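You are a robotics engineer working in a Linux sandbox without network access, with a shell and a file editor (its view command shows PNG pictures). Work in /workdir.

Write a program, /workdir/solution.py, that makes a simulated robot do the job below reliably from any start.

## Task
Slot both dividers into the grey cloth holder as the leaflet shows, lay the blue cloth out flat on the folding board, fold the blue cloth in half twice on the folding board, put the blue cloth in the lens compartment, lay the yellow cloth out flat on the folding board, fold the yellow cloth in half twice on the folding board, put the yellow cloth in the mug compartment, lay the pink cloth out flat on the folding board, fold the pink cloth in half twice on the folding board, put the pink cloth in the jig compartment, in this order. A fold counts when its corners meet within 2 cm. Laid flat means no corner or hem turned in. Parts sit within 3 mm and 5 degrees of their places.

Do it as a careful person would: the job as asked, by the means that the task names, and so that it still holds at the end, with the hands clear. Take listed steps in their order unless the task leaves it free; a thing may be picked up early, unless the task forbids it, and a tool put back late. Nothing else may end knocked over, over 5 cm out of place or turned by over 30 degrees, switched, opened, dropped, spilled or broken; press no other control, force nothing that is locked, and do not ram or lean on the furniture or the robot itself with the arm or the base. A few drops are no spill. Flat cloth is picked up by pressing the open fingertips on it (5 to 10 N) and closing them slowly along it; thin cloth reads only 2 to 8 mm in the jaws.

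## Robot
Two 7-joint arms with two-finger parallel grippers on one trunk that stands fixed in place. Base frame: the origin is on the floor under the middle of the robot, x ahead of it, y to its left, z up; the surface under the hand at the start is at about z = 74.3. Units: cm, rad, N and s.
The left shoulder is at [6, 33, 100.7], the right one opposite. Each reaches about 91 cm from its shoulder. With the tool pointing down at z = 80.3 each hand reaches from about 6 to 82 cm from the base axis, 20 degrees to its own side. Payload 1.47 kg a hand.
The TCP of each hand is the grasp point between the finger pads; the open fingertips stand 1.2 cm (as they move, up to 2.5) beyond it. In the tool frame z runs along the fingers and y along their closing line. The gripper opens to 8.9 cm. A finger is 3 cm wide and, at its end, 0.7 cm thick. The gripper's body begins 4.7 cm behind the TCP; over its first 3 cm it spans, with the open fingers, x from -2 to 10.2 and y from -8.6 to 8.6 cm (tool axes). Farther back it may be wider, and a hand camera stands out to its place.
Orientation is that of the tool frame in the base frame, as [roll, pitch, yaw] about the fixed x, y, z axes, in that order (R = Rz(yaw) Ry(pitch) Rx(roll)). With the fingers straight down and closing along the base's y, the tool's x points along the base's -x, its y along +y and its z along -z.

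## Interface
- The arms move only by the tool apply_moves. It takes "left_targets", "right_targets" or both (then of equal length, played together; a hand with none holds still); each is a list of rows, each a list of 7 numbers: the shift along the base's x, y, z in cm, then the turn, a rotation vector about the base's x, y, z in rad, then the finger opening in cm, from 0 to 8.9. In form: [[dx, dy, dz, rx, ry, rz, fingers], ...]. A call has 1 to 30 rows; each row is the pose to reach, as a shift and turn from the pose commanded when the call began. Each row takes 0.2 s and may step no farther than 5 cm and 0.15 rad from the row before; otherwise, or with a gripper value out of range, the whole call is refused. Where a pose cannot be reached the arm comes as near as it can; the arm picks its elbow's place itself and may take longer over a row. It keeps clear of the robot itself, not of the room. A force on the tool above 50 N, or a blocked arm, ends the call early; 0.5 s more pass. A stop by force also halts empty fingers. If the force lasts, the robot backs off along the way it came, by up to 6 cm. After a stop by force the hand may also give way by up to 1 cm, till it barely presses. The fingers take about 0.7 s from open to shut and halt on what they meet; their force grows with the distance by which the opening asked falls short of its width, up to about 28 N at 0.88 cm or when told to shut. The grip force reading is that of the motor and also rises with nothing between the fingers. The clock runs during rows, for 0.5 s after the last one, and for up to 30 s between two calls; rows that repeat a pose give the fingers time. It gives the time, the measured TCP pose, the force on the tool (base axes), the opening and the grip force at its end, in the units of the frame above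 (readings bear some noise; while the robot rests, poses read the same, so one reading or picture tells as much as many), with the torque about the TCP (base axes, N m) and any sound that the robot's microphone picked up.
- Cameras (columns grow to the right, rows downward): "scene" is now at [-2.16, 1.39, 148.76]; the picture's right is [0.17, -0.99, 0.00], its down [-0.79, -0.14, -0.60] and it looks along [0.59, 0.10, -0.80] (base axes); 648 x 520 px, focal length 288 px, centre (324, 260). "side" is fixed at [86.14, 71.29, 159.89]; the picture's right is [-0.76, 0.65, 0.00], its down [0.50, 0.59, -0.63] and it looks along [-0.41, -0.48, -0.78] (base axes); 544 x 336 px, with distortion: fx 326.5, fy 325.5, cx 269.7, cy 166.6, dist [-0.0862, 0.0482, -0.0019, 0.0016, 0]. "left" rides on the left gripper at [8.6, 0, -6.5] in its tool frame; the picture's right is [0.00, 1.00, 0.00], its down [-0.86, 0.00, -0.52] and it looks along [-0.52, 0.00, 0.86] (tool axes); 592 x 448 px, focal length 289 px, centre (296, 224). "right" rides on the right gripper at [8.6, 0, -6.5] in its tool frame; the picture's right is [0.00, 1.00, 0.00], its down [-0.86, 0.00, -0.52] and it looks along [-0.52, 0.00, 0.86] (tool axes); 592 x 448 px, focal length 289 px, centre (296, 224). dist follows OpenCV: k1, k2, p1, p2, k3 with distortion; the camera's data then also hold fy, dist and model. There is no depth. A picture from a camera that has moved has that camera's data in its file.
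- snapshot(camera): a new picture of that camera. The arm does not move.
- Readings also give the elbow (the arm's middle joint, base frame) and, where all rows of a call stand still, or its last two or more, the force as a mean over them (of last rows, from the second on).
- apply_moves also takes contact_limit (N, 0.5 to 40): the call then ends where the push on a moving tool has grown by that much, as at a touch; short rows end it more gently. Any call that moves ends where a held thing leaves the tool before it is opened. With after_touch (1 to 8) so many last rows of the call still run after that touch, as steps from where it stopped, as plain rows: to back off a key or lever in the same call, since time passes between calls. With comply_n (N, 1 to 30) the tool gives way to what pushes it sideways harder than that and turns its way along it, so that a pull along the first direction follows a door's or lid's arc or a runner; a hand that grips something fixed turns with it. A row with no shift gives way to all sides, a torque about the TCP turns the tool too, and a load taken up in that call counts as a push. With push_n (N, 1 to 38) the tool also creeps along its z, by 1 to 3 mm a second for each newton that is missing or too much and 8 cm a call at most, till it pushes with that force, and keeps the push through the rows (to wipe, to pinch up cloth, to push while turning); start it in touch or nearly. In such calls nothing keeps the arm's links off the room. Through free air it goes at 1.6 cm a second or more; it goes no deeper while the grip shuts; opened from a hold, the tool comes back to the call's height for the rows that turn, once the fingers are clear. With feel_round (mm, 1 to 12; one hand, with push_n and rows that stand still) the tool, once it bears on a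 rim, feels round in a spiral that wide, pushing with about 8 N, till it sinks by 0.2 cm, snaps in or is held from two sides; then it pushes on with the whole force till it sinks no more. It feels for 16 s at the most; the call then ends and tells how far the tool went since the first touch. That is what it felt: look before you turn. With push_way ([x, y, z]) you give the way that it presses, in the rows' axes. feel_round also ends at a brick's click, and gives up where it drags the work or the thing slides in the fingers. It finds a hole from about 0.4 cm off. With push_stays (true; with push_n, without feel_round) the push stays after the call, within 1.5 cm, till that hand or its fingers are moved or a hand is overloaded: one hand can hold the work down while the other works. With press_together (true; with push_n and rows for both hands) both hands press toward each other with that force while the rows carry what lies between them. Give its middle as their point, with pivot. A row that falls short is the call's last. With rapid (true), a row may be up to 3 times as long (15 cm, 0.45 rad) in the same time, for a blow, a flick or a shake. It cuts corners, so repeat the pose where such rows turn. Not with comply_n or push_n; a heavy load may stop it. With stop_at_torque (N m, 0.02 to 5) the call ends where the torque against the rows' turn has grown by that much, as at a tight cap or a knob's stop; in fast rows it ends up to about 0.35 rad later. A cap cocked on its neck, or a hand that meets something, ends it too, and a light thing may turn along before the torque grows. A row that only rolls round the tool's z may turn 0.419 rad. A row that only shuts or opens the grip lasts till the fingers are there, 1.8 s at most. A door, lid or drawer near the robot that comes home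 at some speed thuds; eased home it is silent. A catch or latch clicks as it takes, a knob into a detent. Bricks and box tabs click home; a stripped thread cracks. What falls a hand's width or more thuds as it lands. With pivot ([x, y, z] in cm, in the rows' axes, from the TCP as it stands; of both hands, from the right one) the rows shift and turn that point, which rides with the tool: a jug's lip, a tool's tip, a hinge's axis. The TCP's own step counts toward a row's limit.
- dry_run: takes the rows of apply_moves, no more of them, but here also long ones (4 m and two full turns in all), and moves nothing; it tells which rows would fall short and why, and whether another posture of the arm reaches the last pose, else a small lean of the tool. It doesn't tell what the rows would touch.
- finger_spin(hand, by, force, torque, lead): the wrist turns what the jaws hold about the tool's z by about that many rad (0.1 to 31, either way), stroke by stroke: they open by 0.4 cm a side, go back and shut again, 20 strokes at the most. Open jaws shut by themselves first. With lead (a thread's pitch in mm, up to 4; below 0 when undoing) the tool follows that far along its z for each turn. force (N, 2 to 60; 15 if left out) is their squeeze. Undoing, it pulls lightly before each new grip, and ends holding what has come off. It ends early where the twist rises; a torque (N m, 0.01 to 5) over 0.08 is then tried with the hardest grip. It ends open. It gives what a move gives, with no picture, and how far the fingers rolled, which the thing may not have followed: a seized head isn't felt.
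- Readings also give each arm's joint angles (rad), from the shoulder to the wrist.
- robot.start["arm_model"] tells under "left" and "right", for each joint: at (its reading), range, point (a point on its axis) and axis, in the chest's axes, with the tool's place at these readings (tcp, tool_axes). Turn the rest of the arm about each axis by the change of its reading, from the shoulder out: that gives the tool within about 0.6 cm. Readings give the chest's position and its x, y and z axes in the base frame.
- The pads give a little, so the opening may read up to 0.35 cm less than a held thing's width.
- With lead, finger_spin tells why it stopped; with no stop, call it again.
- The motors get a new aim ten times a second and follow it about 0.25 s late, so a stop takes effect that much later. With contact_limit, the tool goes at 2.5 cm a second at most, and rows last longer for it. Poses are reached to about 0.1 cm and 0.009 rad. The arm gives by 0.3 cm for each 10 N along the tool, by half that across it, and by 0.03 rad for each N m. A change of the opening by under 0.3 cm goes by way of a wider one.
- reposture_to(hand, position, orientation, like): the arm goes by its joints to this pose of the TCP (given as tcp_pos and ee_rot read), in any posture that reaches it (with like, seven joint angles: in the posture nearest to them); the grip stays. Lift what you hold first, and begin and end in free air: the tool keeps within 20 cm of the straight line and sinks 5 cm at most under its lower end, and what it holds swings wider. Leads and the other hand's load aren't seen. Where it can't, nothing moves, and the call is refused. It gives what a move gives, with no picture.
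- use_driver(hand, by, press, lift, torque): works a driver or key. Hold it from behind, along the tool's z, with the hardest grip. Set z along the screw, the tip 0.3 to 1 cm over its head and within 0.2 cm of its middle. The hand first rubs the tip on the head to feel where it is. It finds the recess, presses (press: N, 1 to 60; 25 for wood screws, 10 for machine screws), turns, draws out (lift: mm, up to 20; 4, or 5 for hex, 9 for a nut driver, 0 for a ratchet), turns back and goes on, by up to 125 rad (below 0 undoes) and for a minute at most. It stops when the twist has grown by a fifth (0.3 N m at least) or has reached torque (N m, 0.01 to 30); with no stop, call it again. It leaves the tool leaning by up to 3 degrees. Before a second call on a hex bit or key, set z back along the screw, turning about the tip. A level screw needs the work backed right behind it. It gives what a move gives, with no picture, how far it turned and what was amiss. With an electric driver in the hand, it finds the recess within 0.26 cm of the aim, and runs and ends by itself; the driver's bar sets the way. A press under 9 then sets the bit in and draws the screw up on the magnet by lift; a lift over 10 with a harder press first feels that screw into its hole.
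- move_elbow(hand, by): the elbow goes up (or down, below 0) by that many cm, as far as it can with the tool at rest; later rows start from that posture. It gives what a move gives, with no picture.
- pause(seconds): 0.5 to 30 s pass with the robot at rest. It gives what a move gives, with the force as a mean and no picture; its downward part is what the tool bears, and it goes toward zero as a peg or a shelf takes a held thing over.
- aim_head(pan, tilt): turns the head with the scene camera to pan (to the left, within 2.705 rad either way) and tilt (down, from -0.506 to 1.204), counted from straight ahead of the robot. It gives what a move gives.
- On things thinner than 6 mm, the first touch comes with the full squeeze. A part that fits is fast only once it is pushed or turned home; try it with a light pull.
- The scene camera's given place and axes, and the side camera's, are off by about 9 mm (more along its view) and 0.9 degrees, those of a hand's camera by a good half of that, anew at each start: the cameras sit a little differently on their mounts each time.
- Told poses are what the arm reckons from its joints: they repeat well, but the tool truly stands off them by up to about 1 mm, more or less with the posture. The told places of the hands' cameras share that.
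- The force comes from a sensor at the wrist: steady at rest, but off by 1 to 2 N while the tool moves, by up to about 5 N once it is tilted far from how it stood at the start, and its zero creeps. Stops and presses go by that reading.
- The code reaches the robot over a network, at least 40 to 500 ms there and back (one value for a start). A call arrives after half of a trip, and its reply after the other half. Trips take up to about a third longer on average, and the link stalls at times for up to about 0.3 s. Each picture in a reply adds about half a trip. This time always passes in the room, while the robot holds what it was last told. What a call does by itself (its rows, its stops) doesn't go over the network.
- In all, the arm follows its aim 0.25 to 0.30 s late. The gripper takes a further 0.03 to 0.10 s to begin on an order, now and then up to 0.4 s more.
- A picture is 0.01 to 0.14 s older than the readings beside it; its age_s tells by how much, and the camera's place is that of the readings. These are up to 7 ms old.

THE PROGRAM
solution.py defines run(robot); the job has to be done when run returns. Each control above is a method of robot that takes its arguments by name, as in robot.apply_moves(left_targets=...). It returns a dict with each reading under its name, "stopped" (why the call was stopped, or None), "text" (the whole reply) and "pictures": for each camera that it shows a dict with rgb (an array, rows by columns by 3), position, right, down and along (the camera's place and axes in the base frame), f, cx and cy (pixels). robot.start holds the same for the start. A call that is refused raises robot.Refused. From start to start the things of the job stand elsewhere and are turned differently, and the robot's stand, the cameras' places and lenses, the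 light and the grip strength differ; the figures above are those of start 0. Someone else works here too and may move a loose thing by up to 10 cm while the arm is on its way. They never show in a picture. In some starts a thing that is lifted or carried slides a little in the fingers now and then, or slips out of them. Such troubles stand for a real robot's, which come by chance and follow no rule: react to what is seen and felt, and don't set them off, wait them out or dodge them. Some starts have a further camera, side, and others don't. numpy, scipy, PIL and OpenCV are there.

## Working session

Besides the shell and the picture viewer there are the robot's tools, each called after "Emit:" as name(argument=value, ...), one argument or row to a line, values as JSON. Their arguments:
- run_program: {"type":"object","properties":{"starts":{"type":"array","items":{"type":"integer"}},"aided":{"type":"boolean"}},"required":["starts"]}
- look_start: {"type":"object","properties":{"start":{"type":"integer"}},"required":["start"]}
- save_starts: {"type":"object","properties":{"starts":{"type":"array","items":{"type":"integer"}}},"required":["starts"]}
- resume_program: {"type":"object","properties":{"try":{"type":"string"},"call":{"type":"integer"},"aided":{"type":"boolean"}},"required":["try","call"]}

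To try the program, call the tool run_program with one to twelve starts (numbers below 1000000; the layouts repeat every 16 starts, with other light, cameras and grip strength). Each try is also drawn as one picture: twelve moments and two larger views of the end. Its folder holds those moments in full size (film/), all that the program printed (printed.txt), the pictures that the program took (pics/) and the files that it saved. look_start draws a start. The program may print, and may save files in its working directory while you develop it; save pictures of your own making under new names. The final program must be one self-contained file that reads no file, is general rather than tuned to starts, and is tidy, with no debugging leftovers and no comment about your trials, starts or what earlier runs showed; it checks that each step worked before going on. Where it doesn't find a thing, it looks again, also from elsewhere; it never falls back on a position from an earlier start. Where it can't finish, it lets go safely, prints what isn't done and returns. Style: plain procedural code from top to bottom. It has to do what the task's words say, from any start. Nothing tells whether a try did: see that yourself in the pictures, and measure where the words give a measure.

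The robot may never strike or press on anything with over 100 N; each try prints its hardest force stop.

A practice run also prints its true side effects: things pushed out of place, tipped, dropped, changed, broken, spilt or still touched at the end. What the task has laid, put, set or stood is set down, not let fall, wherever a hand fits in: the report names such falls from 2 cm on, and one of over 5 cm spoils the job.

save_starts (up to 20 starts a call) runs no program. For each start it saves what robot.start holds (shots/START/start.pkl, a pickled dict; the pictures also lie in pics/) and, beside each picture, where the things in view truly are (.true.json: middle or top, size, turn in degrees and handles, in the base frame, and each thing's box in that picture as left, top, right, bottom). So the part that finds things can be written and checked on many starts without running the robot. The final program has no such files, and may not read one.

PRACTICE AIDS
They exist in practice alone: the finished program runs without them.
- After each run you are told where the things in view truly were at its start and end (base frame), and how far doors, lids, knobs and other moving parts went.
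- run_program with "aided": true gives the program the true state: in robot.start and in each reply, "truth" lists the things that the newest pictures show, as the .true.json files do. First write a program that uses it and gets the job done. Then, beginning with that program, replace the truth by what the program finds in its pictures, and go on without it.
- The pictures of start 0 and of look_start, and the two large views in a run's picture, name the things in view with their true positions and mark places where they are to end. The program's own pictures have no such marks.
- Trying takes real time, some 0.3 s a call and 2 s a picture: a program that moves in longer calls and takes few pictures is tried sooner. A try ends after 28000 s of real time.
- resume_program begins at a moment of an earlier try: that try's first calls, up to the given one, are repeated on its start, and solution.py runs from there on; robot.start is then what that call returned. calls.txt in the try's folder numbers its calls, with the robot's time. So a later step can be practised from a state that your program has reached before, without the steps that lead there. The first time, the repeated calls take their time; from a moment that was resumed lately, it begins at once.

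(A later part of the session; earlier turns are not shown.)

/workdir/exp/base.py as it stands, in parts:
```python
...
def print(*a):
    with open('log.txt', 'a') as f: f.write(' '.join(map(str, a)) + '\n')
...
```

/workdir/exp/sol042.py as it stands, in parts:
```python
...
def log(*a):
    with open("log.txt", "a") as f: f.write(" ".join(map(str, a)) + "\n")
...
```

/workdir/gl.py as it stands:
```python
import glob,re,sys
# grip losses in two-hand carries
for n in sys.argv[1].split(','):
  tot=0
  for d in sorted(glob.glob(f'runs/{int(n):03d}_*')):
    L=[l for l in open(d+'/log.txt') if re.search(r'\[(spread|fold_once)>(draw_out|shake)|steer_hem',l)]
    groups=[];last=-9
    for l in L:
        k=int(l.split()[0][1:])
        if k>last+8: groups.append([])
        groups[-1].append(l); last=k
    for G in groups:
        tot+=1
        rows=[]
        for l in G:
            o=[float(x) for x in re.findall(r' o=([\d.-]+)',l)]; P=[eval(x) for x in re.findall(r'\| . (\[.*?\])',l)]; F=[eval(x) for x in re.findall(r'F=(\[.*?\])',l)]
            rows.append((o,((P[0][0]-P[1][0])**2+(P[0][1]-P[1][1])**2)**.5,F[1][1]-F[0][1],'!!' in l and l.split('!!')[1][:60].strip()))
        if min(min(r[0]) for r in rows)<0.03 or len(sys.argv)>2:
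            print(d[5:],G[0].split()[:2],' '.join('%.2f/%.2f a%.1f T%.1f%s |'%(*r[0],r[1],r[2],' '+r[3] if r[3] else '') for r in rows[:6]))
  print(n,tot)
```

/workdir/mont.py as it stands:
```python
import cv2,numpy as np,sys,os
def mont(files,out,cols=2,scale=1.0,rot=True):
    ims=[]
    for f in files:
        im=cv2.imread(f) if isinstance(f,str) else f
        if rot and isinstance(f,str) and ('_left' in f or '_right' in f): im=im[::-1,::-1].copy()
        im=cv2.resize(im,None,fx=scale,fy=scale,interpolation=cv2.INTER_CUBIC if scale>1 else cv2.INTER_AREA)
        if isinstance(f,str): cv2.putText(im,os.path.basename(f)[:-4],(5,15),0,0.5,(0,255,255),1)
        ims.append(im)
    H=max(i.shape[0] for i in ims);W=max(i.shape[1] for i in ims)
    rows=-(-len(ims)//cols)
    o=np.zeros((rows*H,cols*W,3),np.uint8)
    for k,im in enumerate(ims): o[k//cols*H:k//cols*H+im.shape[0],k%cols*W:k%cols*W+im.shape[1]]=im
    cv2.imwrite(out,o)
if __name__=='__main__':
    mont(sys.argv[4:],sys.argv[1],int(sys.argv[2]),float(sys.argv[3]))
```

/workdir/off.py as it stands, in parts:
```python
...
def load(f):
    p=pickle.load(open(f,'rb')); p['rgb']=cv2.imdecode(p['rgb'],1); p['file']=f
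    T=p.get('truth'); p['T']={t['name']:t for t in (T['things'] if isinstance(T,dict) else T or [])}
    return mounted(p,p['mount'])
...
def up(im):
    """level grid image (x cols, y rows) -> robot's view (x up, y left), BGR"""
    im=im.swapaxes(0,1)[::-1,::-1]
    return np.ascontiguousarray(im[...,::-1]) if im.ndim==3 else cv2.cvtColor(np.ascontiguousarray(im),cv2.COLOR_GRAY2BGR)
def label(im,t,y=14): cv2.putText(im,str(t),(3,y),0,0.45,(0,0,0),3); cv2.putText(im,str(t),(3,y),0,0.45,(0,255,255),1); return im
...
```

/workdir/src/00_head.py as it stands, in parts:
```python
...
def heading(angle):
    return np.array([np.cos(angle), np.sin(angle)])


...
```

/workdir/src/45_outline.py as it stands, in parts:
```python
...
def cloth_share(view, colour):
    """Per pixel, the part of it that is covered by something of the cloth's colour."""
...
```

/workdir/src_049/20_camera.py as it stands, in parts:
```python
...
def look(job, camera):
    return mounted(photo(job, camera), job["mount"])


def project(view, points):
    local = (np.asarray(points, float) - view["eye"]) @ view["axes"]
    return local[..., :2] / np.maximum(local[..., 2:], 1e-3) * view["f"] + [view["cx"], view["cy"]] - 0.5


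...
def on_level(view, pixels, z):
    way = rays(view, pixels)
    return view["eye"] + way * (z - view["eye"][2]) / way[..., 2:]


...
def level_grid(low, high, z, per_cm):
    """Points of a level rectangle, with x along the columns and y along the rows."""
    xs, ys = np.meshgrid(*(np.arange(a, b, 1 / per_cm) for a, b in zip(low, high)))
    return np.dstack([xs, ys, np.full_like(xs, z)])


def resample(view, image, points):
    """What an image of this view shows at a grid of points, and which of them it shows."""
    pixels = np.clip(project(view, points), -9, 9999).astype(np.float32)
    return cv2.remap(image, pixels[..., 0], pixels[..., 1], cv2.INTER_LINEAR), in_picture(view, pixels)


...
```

```bash
cd /workdir && cp -r src src_050
cat > t13.py <<'E'
from off import *
import json,glob,sys
D=lambda K,n=2:np.linalg.norm((K[:,None]-K[None])[...,:n],axis=2).max()
P=dict(thr=0.006,noise=2.0,lev=0.7,arm=3.0,disc=9,cov=0.37,z=0.5,z4=0.8,near=4.0)
def closeups(runs,stages):
    for n in runs:
        for d in sorted(glob.glob(f'runs/{n:03d}_*')):
            M=[m for m in map(json.loads,open(d+'/marks.jsonl')) if (m['stage'],m['tag'])==('L','end')]
            for l in open(d+'/log.txt'):
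                w=l.split()
                if len(w)>9 and w[1]=='photo' and w[4]=='c' and w[5] in stages:
                    p=load(f'{d}/{w[2]}.pkl'); c=w[6]; corner=np.array([float(w[7]),float(w[8])]); out=float(w[9])
                    if c+' cloth' not in p['T']: continue
                    K=np.array([m for m in M if m['pic']<int(w[2][1:])][-1]['K']); i=[int(np.argmax(K[:,0]*sx+K[:,1]*sy)) for sx,sy in ((-1,1),(1,1),(1,-1),(-1,-1))]
                    K=np.array(p['T'][c+' cloth']['own_corners'])[i]
                    K=K if w[5]!='F1' else K[:2] if out>0 else K[:1:-1]
                    yield f"{n}:{d.split('start')[1]}{c[0]} {w[2][1:]} {w[5]}",c,p,K,np.append(corner,74.3+(P['z'] if w[5]=='F1' else P['z4'])),out
def layer_corners(view, colour, place, outward):
    points = level_grid(place[:2] - 8, place[:2] + 8, place[2], 15)
    near = np.linalg.norm(points - place, axis=2) < P['near']
    covered = resample(view, cloth_share(view, colour), points)[0] > 0.5
    inner = cv2.erode(covered.astype(np.uint8), np.ones((7, 7))) > 0
    light = resample(view, np.log(view["rgb"].astype(np.float32).max(axis=2) + 5), points)[0]
    steps, rim = (np.dstack(np.gradient(image)[::-1]) for image in (
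        cv2.GaussianBlur(light, (0, 0), 1.2) - cv2.GaussianBlur(light, (0, 0), 3.5), cv2.GaussianBlur(np.float32(covered), (0, 0), 1.2)))
    P['n']=1.48*np.median(np.abs(steps[inner]))
    steps = np.where(inner[..., None], steps / max(P['thr'], P['noise'] * P['n']), 6 * rim)
    arms = np.zeros((2, *light.shape))
    for arm, side in zip(arms, (1, -1)):
        for angle in outward + side * np.pi / 4 + np.linspace(-0.4, 0.4, 13):
            line = np.zeros((101, 101), np.float32)
            cv2.line(line, (50, 50), np.int32(50.5 + 15*P['arm'] * heading(angle + side * np.pi / 2)), 1)
            np.maximum(arm, cv2.filter2D(np.clip(-steps @ heading(angle), 0, 1), -1, line / line.sum()), out=arm)
    score = cv2.GaussianBlur(arms.min(axis=0), (0, 0), 1.2)
    disc = cv2.getStructuringElement(cv2.MORPH_ELLIPSE, (int(2*P['disc']+1),)*2)
    bare = covered * cv2.filter2D(np.float32(~covered), -1, disc / disc.sum())
    squares, tips = (points[near & (image > least) & (image == cv2.dilate(image, np.ones((7, 7)))), :2] for image, least in ((score, P['lev']), (bare, 1-P['cov'])))
    return np.array([*sorted(squares, key=lambda p: p @ heading(outward))[:1], *tips]), squares
def show(name,c,p,G,corner,out,k=19,half=4.5):
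    T,S=layer_corners(p,c,corner,out); est=D(T) if len(T) else -1
    mid=corner[:2]-1.5*heading(out)
    pts=level_grid(mid-half,mid+half,corner[2],k); im=resample(p,p['rgb'].astype(np.float32),pts)[0]; mask=resample(p,cloth_share(p,c),pts)[0]>0.5
    g=im.mean(axis=2); med=np.median(g[mask])
    im=np.clip(np.where(mask[...,None],np.clip((g/med-1)*2.5+1,0.2,2)[...,None]*np.array([130,130,130]),[60,90,60]),0,255).astype(np.uint8)
    px=lambda q:tuple(int(x) for x in ((q[:2]-mid+half)*k).round())
    for q in S: cv2.circle(im,px(q),2,(0,255,0),1)
    for j,q in enumerate(T): cv2.circle(im,px(q),5,(0,200,255) if j else (255,255,0),1)
    for q in G: cv2.circle(im,px(on_level(p,project(p,q),corner[2])),2,(255,0,0),-1)
    err=np.linalg.norm(T[0]-G[-1,:2]) if len(T) else 9
    return D(G),est,err,label(label(up(im),f"{name}"),f"{D(G):.1f} est {est:.1f} e{err:.1f} {1000*P['n']:.0f}",30)
if __name__=='__main__':
    for a in sys.argv[3:]: P[a.split('=')[0]]=float(a.split('=')[1])
    R=[show(*x) for x in closeups([int(a) for a in sys.argv[1].split(',')],sys.argv[2].split(','))]
    print(' '.join(f'{a:.1f}/{b:.1f}' for a,b,_,_ in sorted(R,key=lambda r:-r[0]))); print('top err',np.sort([r[2] for r in R])[::-1][:12])
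    mont([r[3] for r in sorted(R,key=lambda r:-max(abs(r[0]-r[1]),r[2]))[:27]],'view/a.png',9,1)
E
time python3 t13.py 50 F1,F2,S
```

```text
3.7/3.7 3.0/1.7 2.8/2.7 2.8/1.8 2.6/2.7 2.4/1.4 2.3/1.1 2.3/0.9 2.2/2.0 2.2/2.4 2.2/0.1 2.2/0.1 1.8/1.6 1.8/1.8 1.7/1.9 1.7/1.7 1.6/1.5 1.5/1.3 1.5/1.5 1.5/1.6 1.5/1.5 1.4/0.6 1.4/1.2 1.4/1.2 1.3/0.1 1.3/1.3 1.2/1.2 1.2/1.2 1.1/1.0 1.1/0.9 1.1/0.1 1.1/1.1 1.1/1.0 1.0/1.0 1.0/1.0 1.0/1.1 1.0/1.0 0.9/1.0 0.9/0.7 0.9/0.3 0.9/0.1 0.8/0.9 0.8/0.9 0.8/0.5 0.8/0.9 0.8/0.7 0.8/0.8 0.7/0.7 0.7/0.1 0.7/0.5 0.7/0.6 0.7/0.1 0.6/0.1 0.6/0.1 0.6/0.5 0.6/0.1 0.6/0.5 0.6/0.6 0.6/0.5 0.6/0.1 0.4/0.1 0.4/0.3 0.4/0.3 0.4/0.1 0.4/0.5 0.3/0.1 0.3/0.1 0.3/0.1 0.2/0.1 0.2/0.1 0.2/0.1 0.1/0.1 0.1/0.1
top err [3.72 2.14 0.59 0.58 0.48 0.46 0.37 0.37 0.35 0.33 0.3  0.28]
real	0m18.206s
user	0m17.378s
sys	0m1.081s
```

View /workdir/view/a.png

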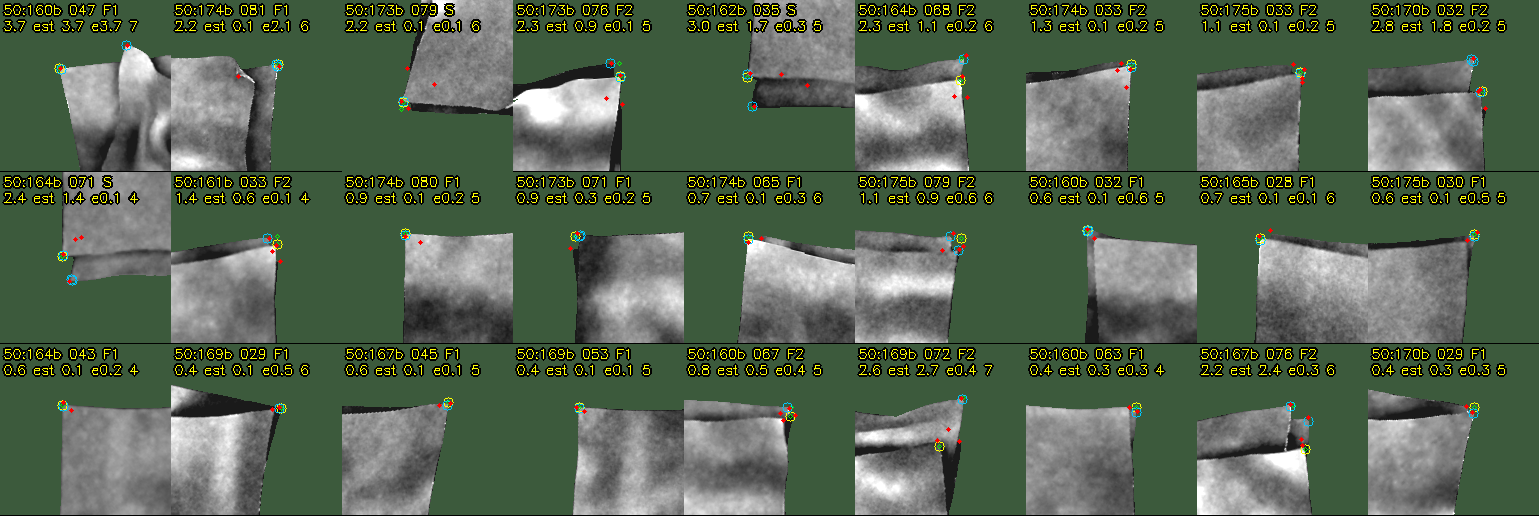

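```bash
cd /workdir && python3 - <<'E'
s=open('t13.py').read()
a=s.index("    inner = cv2.erode(covered"); b=s.index("    arms = np.zeros")
s=s[:a]+'''    inner = cv2.erode(np.float32(covered), np.ones((3, 3)))
    light = resample(view, np.log(view["rgb"].astype(np.float32).max(axis=2) + 5), points)[0]
    fine, coarse = (cv2.GaussianBlur(light * inner, (0, 0), blur) / (cv2.GaussianBlur(inner, (0, 0), blur) + 1e-9) for blur in (P['b1'], P['b2']))
    steps, rim = (np.dstack(np.gradient(image)[::-1]) for image in (fine - coarse, cv2.GaussianBlur(np.float32(covered), (0, 0), 1.2)))
    P['n']=1.48*np.median(np.abs(steps[covered]))
    steps = steps * inner[..., None] / max(P['thr'], P['noise'] * P['n']) + 6 * rim
'''+s[b:]
s=s.replace("near=4.0","near=4.0,b1=1.2,b2=3.5")
open('t13.py','w').write(s)
E
python3 t13.py 50 F1,F2,S lev=0.6 noise=2.5 arm=3.3; python3 t13.py 50 F1,F2,S lev=0.52 noise=3 arm=3.3;  python3 t13.py 50 F1,F2,S lev=0.6 noise=2.5 arm=3.3 disc=7 cov=0.4
```

```text
3.7/3.7 3.0/1.7 2.8/2.7 2.8/1.8 2.6/2.7 2.4/1.4 2.3/1.1 2.3/0.9 2.2/2.0 2.2/2.4 2.2/0.1 2.2/1.0 1.8/1.6 1.8/1.8 1.7/1.9 1.7/1.8 1.6/1.5 1.5/1.3 1.5/1.5 1.5/1.6 1.5/1.5 1.4/0.6 1.4/1.2 1.4/1.2 1.3/0.1 1.3/1.3 1.2/1.2 1.2/1.1 1.1/1.0 1.1/0.9 1.1/0.1 1.1/1.1 1.1/1.0 1.0/1.0 1.0/1.0 1.0/1.1 1.0/1.0 0.9/1.0 0.9/0.7 0.9/0.1 0.9/0.1 0.8/0.9 0.8/0.9 0.8/0.6 0.8/0.9 0.8/0.7 0.8/0.7 0.7/0.7 0.7/0.1 0.7/0.5 0.7/0.6 0.7/0.7 0.6/0.5 0.6/0.5 0.6/0.5 0.6/0.7 0.6/0.5 0.6/0.6 0.6/0.5 0.6/0.0 0.4/0.1 0.4/0.4 0.4/0.1 0.4/0.3 0.4/0.4 0.3/0.1 0.3/0.2 0.3/0.1 0.2/0.1 0.2/0.7 0.2/0.1 0.1/0.1 0.1/0.1
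top err [1.37 1.36 1.07 0.96 0.94 0.88 0.72 0.71 0.71 0.65 0.59 0.37]
3.7/3.7 3.0/1.7 2.8/2.7 2.8/1.8 2.6/2.7 2.4/1.4 2.3/1.1 2.3/0.9 2.2/2.0 2.2/2.4 2.2/0.1 2.2/1.0 1.8/1.6 1.8/1.8 1.7/1.9 1.7/1.8 1.6/1.5 1.5/1.3 1.5/1.5 1.5/1.6 1.5/1.5 1.4/0.5 1.4/1.2 1.4/1.2 1.3/0.1 1.3/1.3 1.2/1.2 1.2/1.2 1.1/1.0 1.1/0.9 1.1/0.1 1.1/1.1 1.1/1.0 1.0/1.0 1.0/1.0 1.0/1.1 1.0/1.0 0.9/1.0 0.9/0.7 0.9/0.1 0.9/0.1 0.8/0.9 0.8/0.9 0.8/0.5 0.8/0.9 0.8/0.7 0.8/0.7 0.7/0.7 0.7/0.7 0.7/0.5 0.7/0.6 0.7/0.7 0.6/0.5 0.6/0.5 0.6/1.1 0.6/0.7 0.6/0.5 0.6/0.6 0.6/0.5 0.6/0.1 0.4/0.1 0.4/0.4 0.4/0.1 0.4/0.3 0.4/0.4 0.3/0.1 0.3/0.2 0.3/0.1 0.2/0.1 0.2/0.1 0.2/0.1 0.1/0.1 0.1/0.1
top err [1.37 1.36 1.07 0.96 0.94 0.88 0.75 0.73 0.71 0.62 0.58 0.37]
3.7/3.7 3.0/1.7 2.8/2.7 2.8/1.7 2.6/2.7 2.4/1.4 2.3/1.1 2.3/0.9 2.2/2.0 2.2/2.4 2.2/0.7 2.2/1.0 1.8/1.6 1.8/1.7 1.7/1.9 1.7/1.8 1.6/1.5 1.5/1.3 1.5/1.5 1.5/1.6 1.5/1.5 1.4/0.8 1.4/1.2 1.4/1.3 1.3/0.1 1.3/1.3 1.2/1.2 1.2/1.1 1.1/1.0 1.1/0.8 1.1/0.7 1.1/1.0 1.1/1.0 1.0/1.0 1.0/1.0 1.0/1.1 1.0/1.0 0.9/1.0 0.9/0.7 0.9/0.8 0.9/0.1 0.8/0.9 0.8/0.9 0.8/0.6 0.8/0.7 0.8/0.7 0.8/0.9 0.7/0.7 0.7/0.1 0.7/0.5 0.7/0.7 0.7/0.7 0.6/0.5 0.6/0.5 0.6/0.5 0.6/0.7 0.6/0.5 0.6/0.6 0.6/0.5 0.6/0.0 0.4/0.1 0.4/0.4 0.4/0.1 0.4/0.3 0.4/0.4 0.3/0.1 0.3/0.2 0.3/0.1 0.2/0.1 0.2/0.7 0.2/0.1 0.1/0.1 0.1/0.1
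top err [1.37 1.36 1.07 0.96 0.94 0.88 0.72 0.71 0.71 0.65 0.59 0.37]
```

View /workdir/view/a.png

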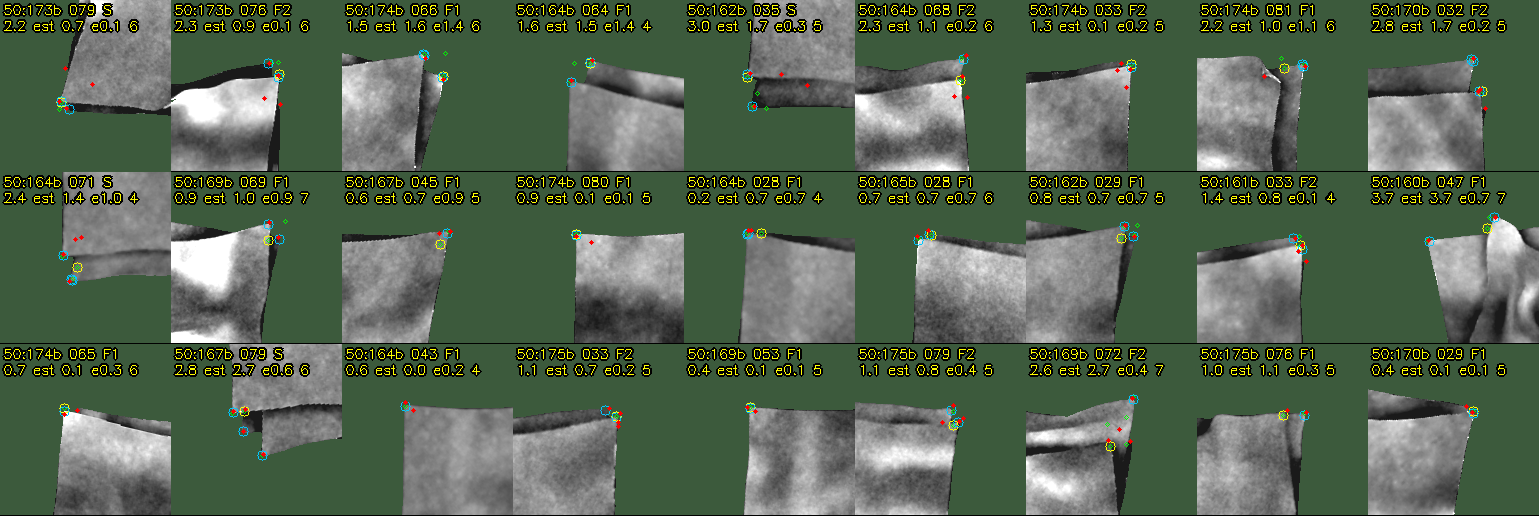

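```bash
cd /workdir && cat d14.py; python3 d14.py 50 | head -26 | cut -c1-200
```

```text
from st import *
R=[]
for n in sys.argv[1].split(','):
  for name,L,t in rounds(n):
    if ('F1','end') not in t or ('L','end') not in t: continue
    i=idx(t); h=t['F1','held']['hands']; l,r=h['left'][1],h['right'][1]
    M=[m for m in L if m['stage']=='F1' and re.match('held|pull|end',m['tag'])]
    A=np.array([[m['K'][i][1,1]-l, r-m['K'][i][2,1], m['K'][i][0,1]-l, r-m['K'][i][3,1]] for m in M]); R.append(A)
    print(n,name,'topL',f(A[:,0]),'topR',f(A[:,1]),'botL',f(A[:,2]),'botR',f(A[:,3]))
R=np.array(R); print(R.mean(0).T.round(1)); print(np.diff(R,axis=1).std(0).T.round(2))
50 160b0 topL  1.0  3.6  3.6  3.9  3.8  3.8 topR  1.2  1.2  4.8  4.7  5.9  5.7 botL  4.3  4.1  4.0  4.2  4.1  4.2 botR  5.4  5.4  5.7  5.6  5.8  5.7
50 160b1 topL  0.2  1.5  1.5  1.8  1.6  1.9 topR  0.9  0.9  3.3  3.3  3.4  3.3 botL  5.2  5.2  5.2  5.5  5.4  5.4 botR  4.5  4.4  4.5  4.4  4.5  4.4
50 160b2 topL  1.1  4.7  4.7  5.7  5.6  5.3 topR  1.2  1.2  4.1  4.0  4.2  4.0 botL  4.4  5.2  5.2  5.2  5.2  5.1 botR  4.4  4.4  4.7  4.5  4.6  4.4
50 161b0 topL  1.4  4.8  4.8  6.2  5.9  5.8 topR  1.1  1.2  3.7  3.6  3.8  3.8 botL  5.2  5.7  5.6  5.6  5.4  5.3 botR  4.4  4.4  4.8  4.7  3.9  4.4
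50 162b0 topL  1.1  4.1  4.1  4.7  4.7  4.9 topR  1.3  1.3  3.7  3.7  5.1  4.2 botL  4.2  4.6  4.5  4.5  4.4  4.9 botR  4.0  4.0  5.0  5.0  5.3  4.7
50 164b0 topL  1.0  3.7  3.7  4.0  4.0  3.9 topR  1.4  1.3  5.2  5.2  5.9  5.4 botL  3.7  3.8  3.7  3.8  3.8  3.7 botR  6.0  6.2  6.3  6.2  6.3  6.3
50 164b1 topL  1.2  4.4  4.3  5.1  5.0  4.7 topR  1.2  1.3  4.1  4.1  5.2  4.8 botL  4.5  4.7  4.6  4.5  4.4  4.3 botR  5.2  5.2  5.6  5.6  5.8  5.6
50 164b2 topL  1.1  5.1  5.0  5.1  4.9  4.5 topR  1.4  1.4  4.6  4.5  5.2  4.7 botL  3.8  4.1  3.9  3.7  3.5  3.4 botR  5.4  5.5  5.9  5.9  6.3  6.0
50 165b0 topL  1.2  4.8  4.7  5.1  5.0  5.0 topR  1.2  1.2  3.8  3.8  4.9  4.4 botL  4.2  4.4  4.3  4.5  4.4  4.4 botR  5.3  5.2  5.5  5.4  5.6  5.4
50 166b0 topL  1.3  4.4  4.3  5.4  5.2  5.0 topR  0.9  1.0  4.5  4.4  4.9  4.7 botL  4.6  4.9  4.8  4.9  4.8  4.7 botR  5.3  5.3  5.5  5.4  5.4  5.4
50 167b0 topL  1.3  4.3  4.1  4.9  4.7  4.6 topR  1.2  1.2  5.1  5.0  5.3  5.0 botL  4.6  4.7  4.6  4.5  4.3  4.3 botR  5.4  5.4  5.7  5.6  5.8  5.7
50 167b1 topL  1.2  3.5  3.4  3.5  3.5  3.5 topR  1.1  1.2  4.8  4.7  6.2  5.7 botL  4.7  4.6  4.5  4.5  4.4  4.5 botR  4.7  4.9  5.3  5.2  5.4  5.1
50 167b2 topL  1.2  3.7  3.7  3.7  3.6  3.6 topR  1.2  1.2  4.8  4.7  5.8  5.9 botL  4.7  4.6  4.5  4.5  4.5  4.6 botR  4.6  4.8  5.3  5.2  4.9  5.0
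50 169b0 topL  0.7  4.3  4.1  4.8  4.7  4.4 topR  1.5  1.4  5.4  5.4  5.5  5.1 botL  4.2  4.4  4.2  4.4  4.3  4.4 botR  4.7  4.6  5.7  5.6  5.8  5.5
50 169b1 topL  1.1  4.5  4.4  4.9  4.8  4.7 topR  1.2  1.2  4.6  4.6  5.0  4.9 botL  4.2  4.5  4.5  4.5  4.4  4.3 botR  5.3  5.3  5.6  5.5  5.5  5.4
50 169b2 topL  1.0  3.8  3.7  4.7  4.6  4.2 topR  1.7  1.6  5.5  5.3  5.5  5.1 botL  4.2  4.5  4.3  4.5  4.3  4.2 botR  5.7  5.7  5.8  5.7  5.7  5.6
50 170b0 topL  1.0  3.9  3.7  4.5  4.5  4.3 topR  1.3  1.2  4.7  4.5  5.6  5.2 botL  4.7  4.8  4.6  4.9  4.9  4.9 botR  4.7  4.6  5.4  5.3  5.3  4.9
50 173b0 topL  1.2  3.7  3.6  3.8  3.7  3.9 topR  1.9  1.9  5.7  5.7  6.0  5.6 botL  4.2  4.8  4.7  4.4  4.3  4.5 botR  5.6  5.4  5.6  5.5  5.9  5.6
50 173b2 topL  1.1  3.8  3.8  4.0  3.7  3.0 topR  1.7  1.8  5.7  5.7  6.2  6.1 botL  3.8  3.8  3.8  3.7  3.7  3.4 botR  6.1  6.2  6.6  6.5  6.7  6.8
50 174b0 topL  1.2  4.1  4.0  5.8  5.7  5.6 topR  1.0  0.9  3.8  3.7  4.0  3.8 botL  3.9  4.8  4.6  4.7  4.7  4.5 botR  5.1  5.1  5.4  5.3  5.4  5.3
50 174b1 topL  1.1  4.4  4.3  4.4  4.4  3.9 topR  1.3  1.2  4.6  4.5  5.3  4.9 botL  3.6  3.7  3.6  3.4  3.4  3.2 botR  5.5  5.4  5.6  5.5  6.1  5.9
50 174b2 topL  0.8  5.0  4.9  5.3  5.1  4.9 topR  1.2  1.1  4.6  4.4  3.8  3.7 botL  4.4  4.6  4.5  4.5  4.3  4.1 botR  5.2  5.3  5.7  5.6  5.8  5.8
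50 175b0 topL  1.0  4.3  4.2  5.3  5.2  5.1 topR  1.1  1.1  4.6  4.5  4.9  4.4 botL  5.0  5.3  5.2  5.2  5.1  5.2 botR  4.8  4.8  5.1  5.0  5.1  4.9
50 175b1 topL  1.4  5.2  5.1  5.5  5.4  5.2 topR  1.0  1.0  4.8  4.5  4.4  4.1 botL  4.6  5.4  5.3  5.5  5.4  5.3 botR  4.4  4.4  4.7  4.4  4.3  4.3
50 175b2 topL  1.1  4.9  4.8  5.0  5.0  4.8 topR  1.0  1.1  3.5  3.4  3.5  3.4 botL  4.6  5.1  5.0  5.1  5.1  4.9 botR  4.6  4.7  4.6  4.5  4.5  4.4
[[1.1 4.2 4.1 4.7 4.6 4.4]
```

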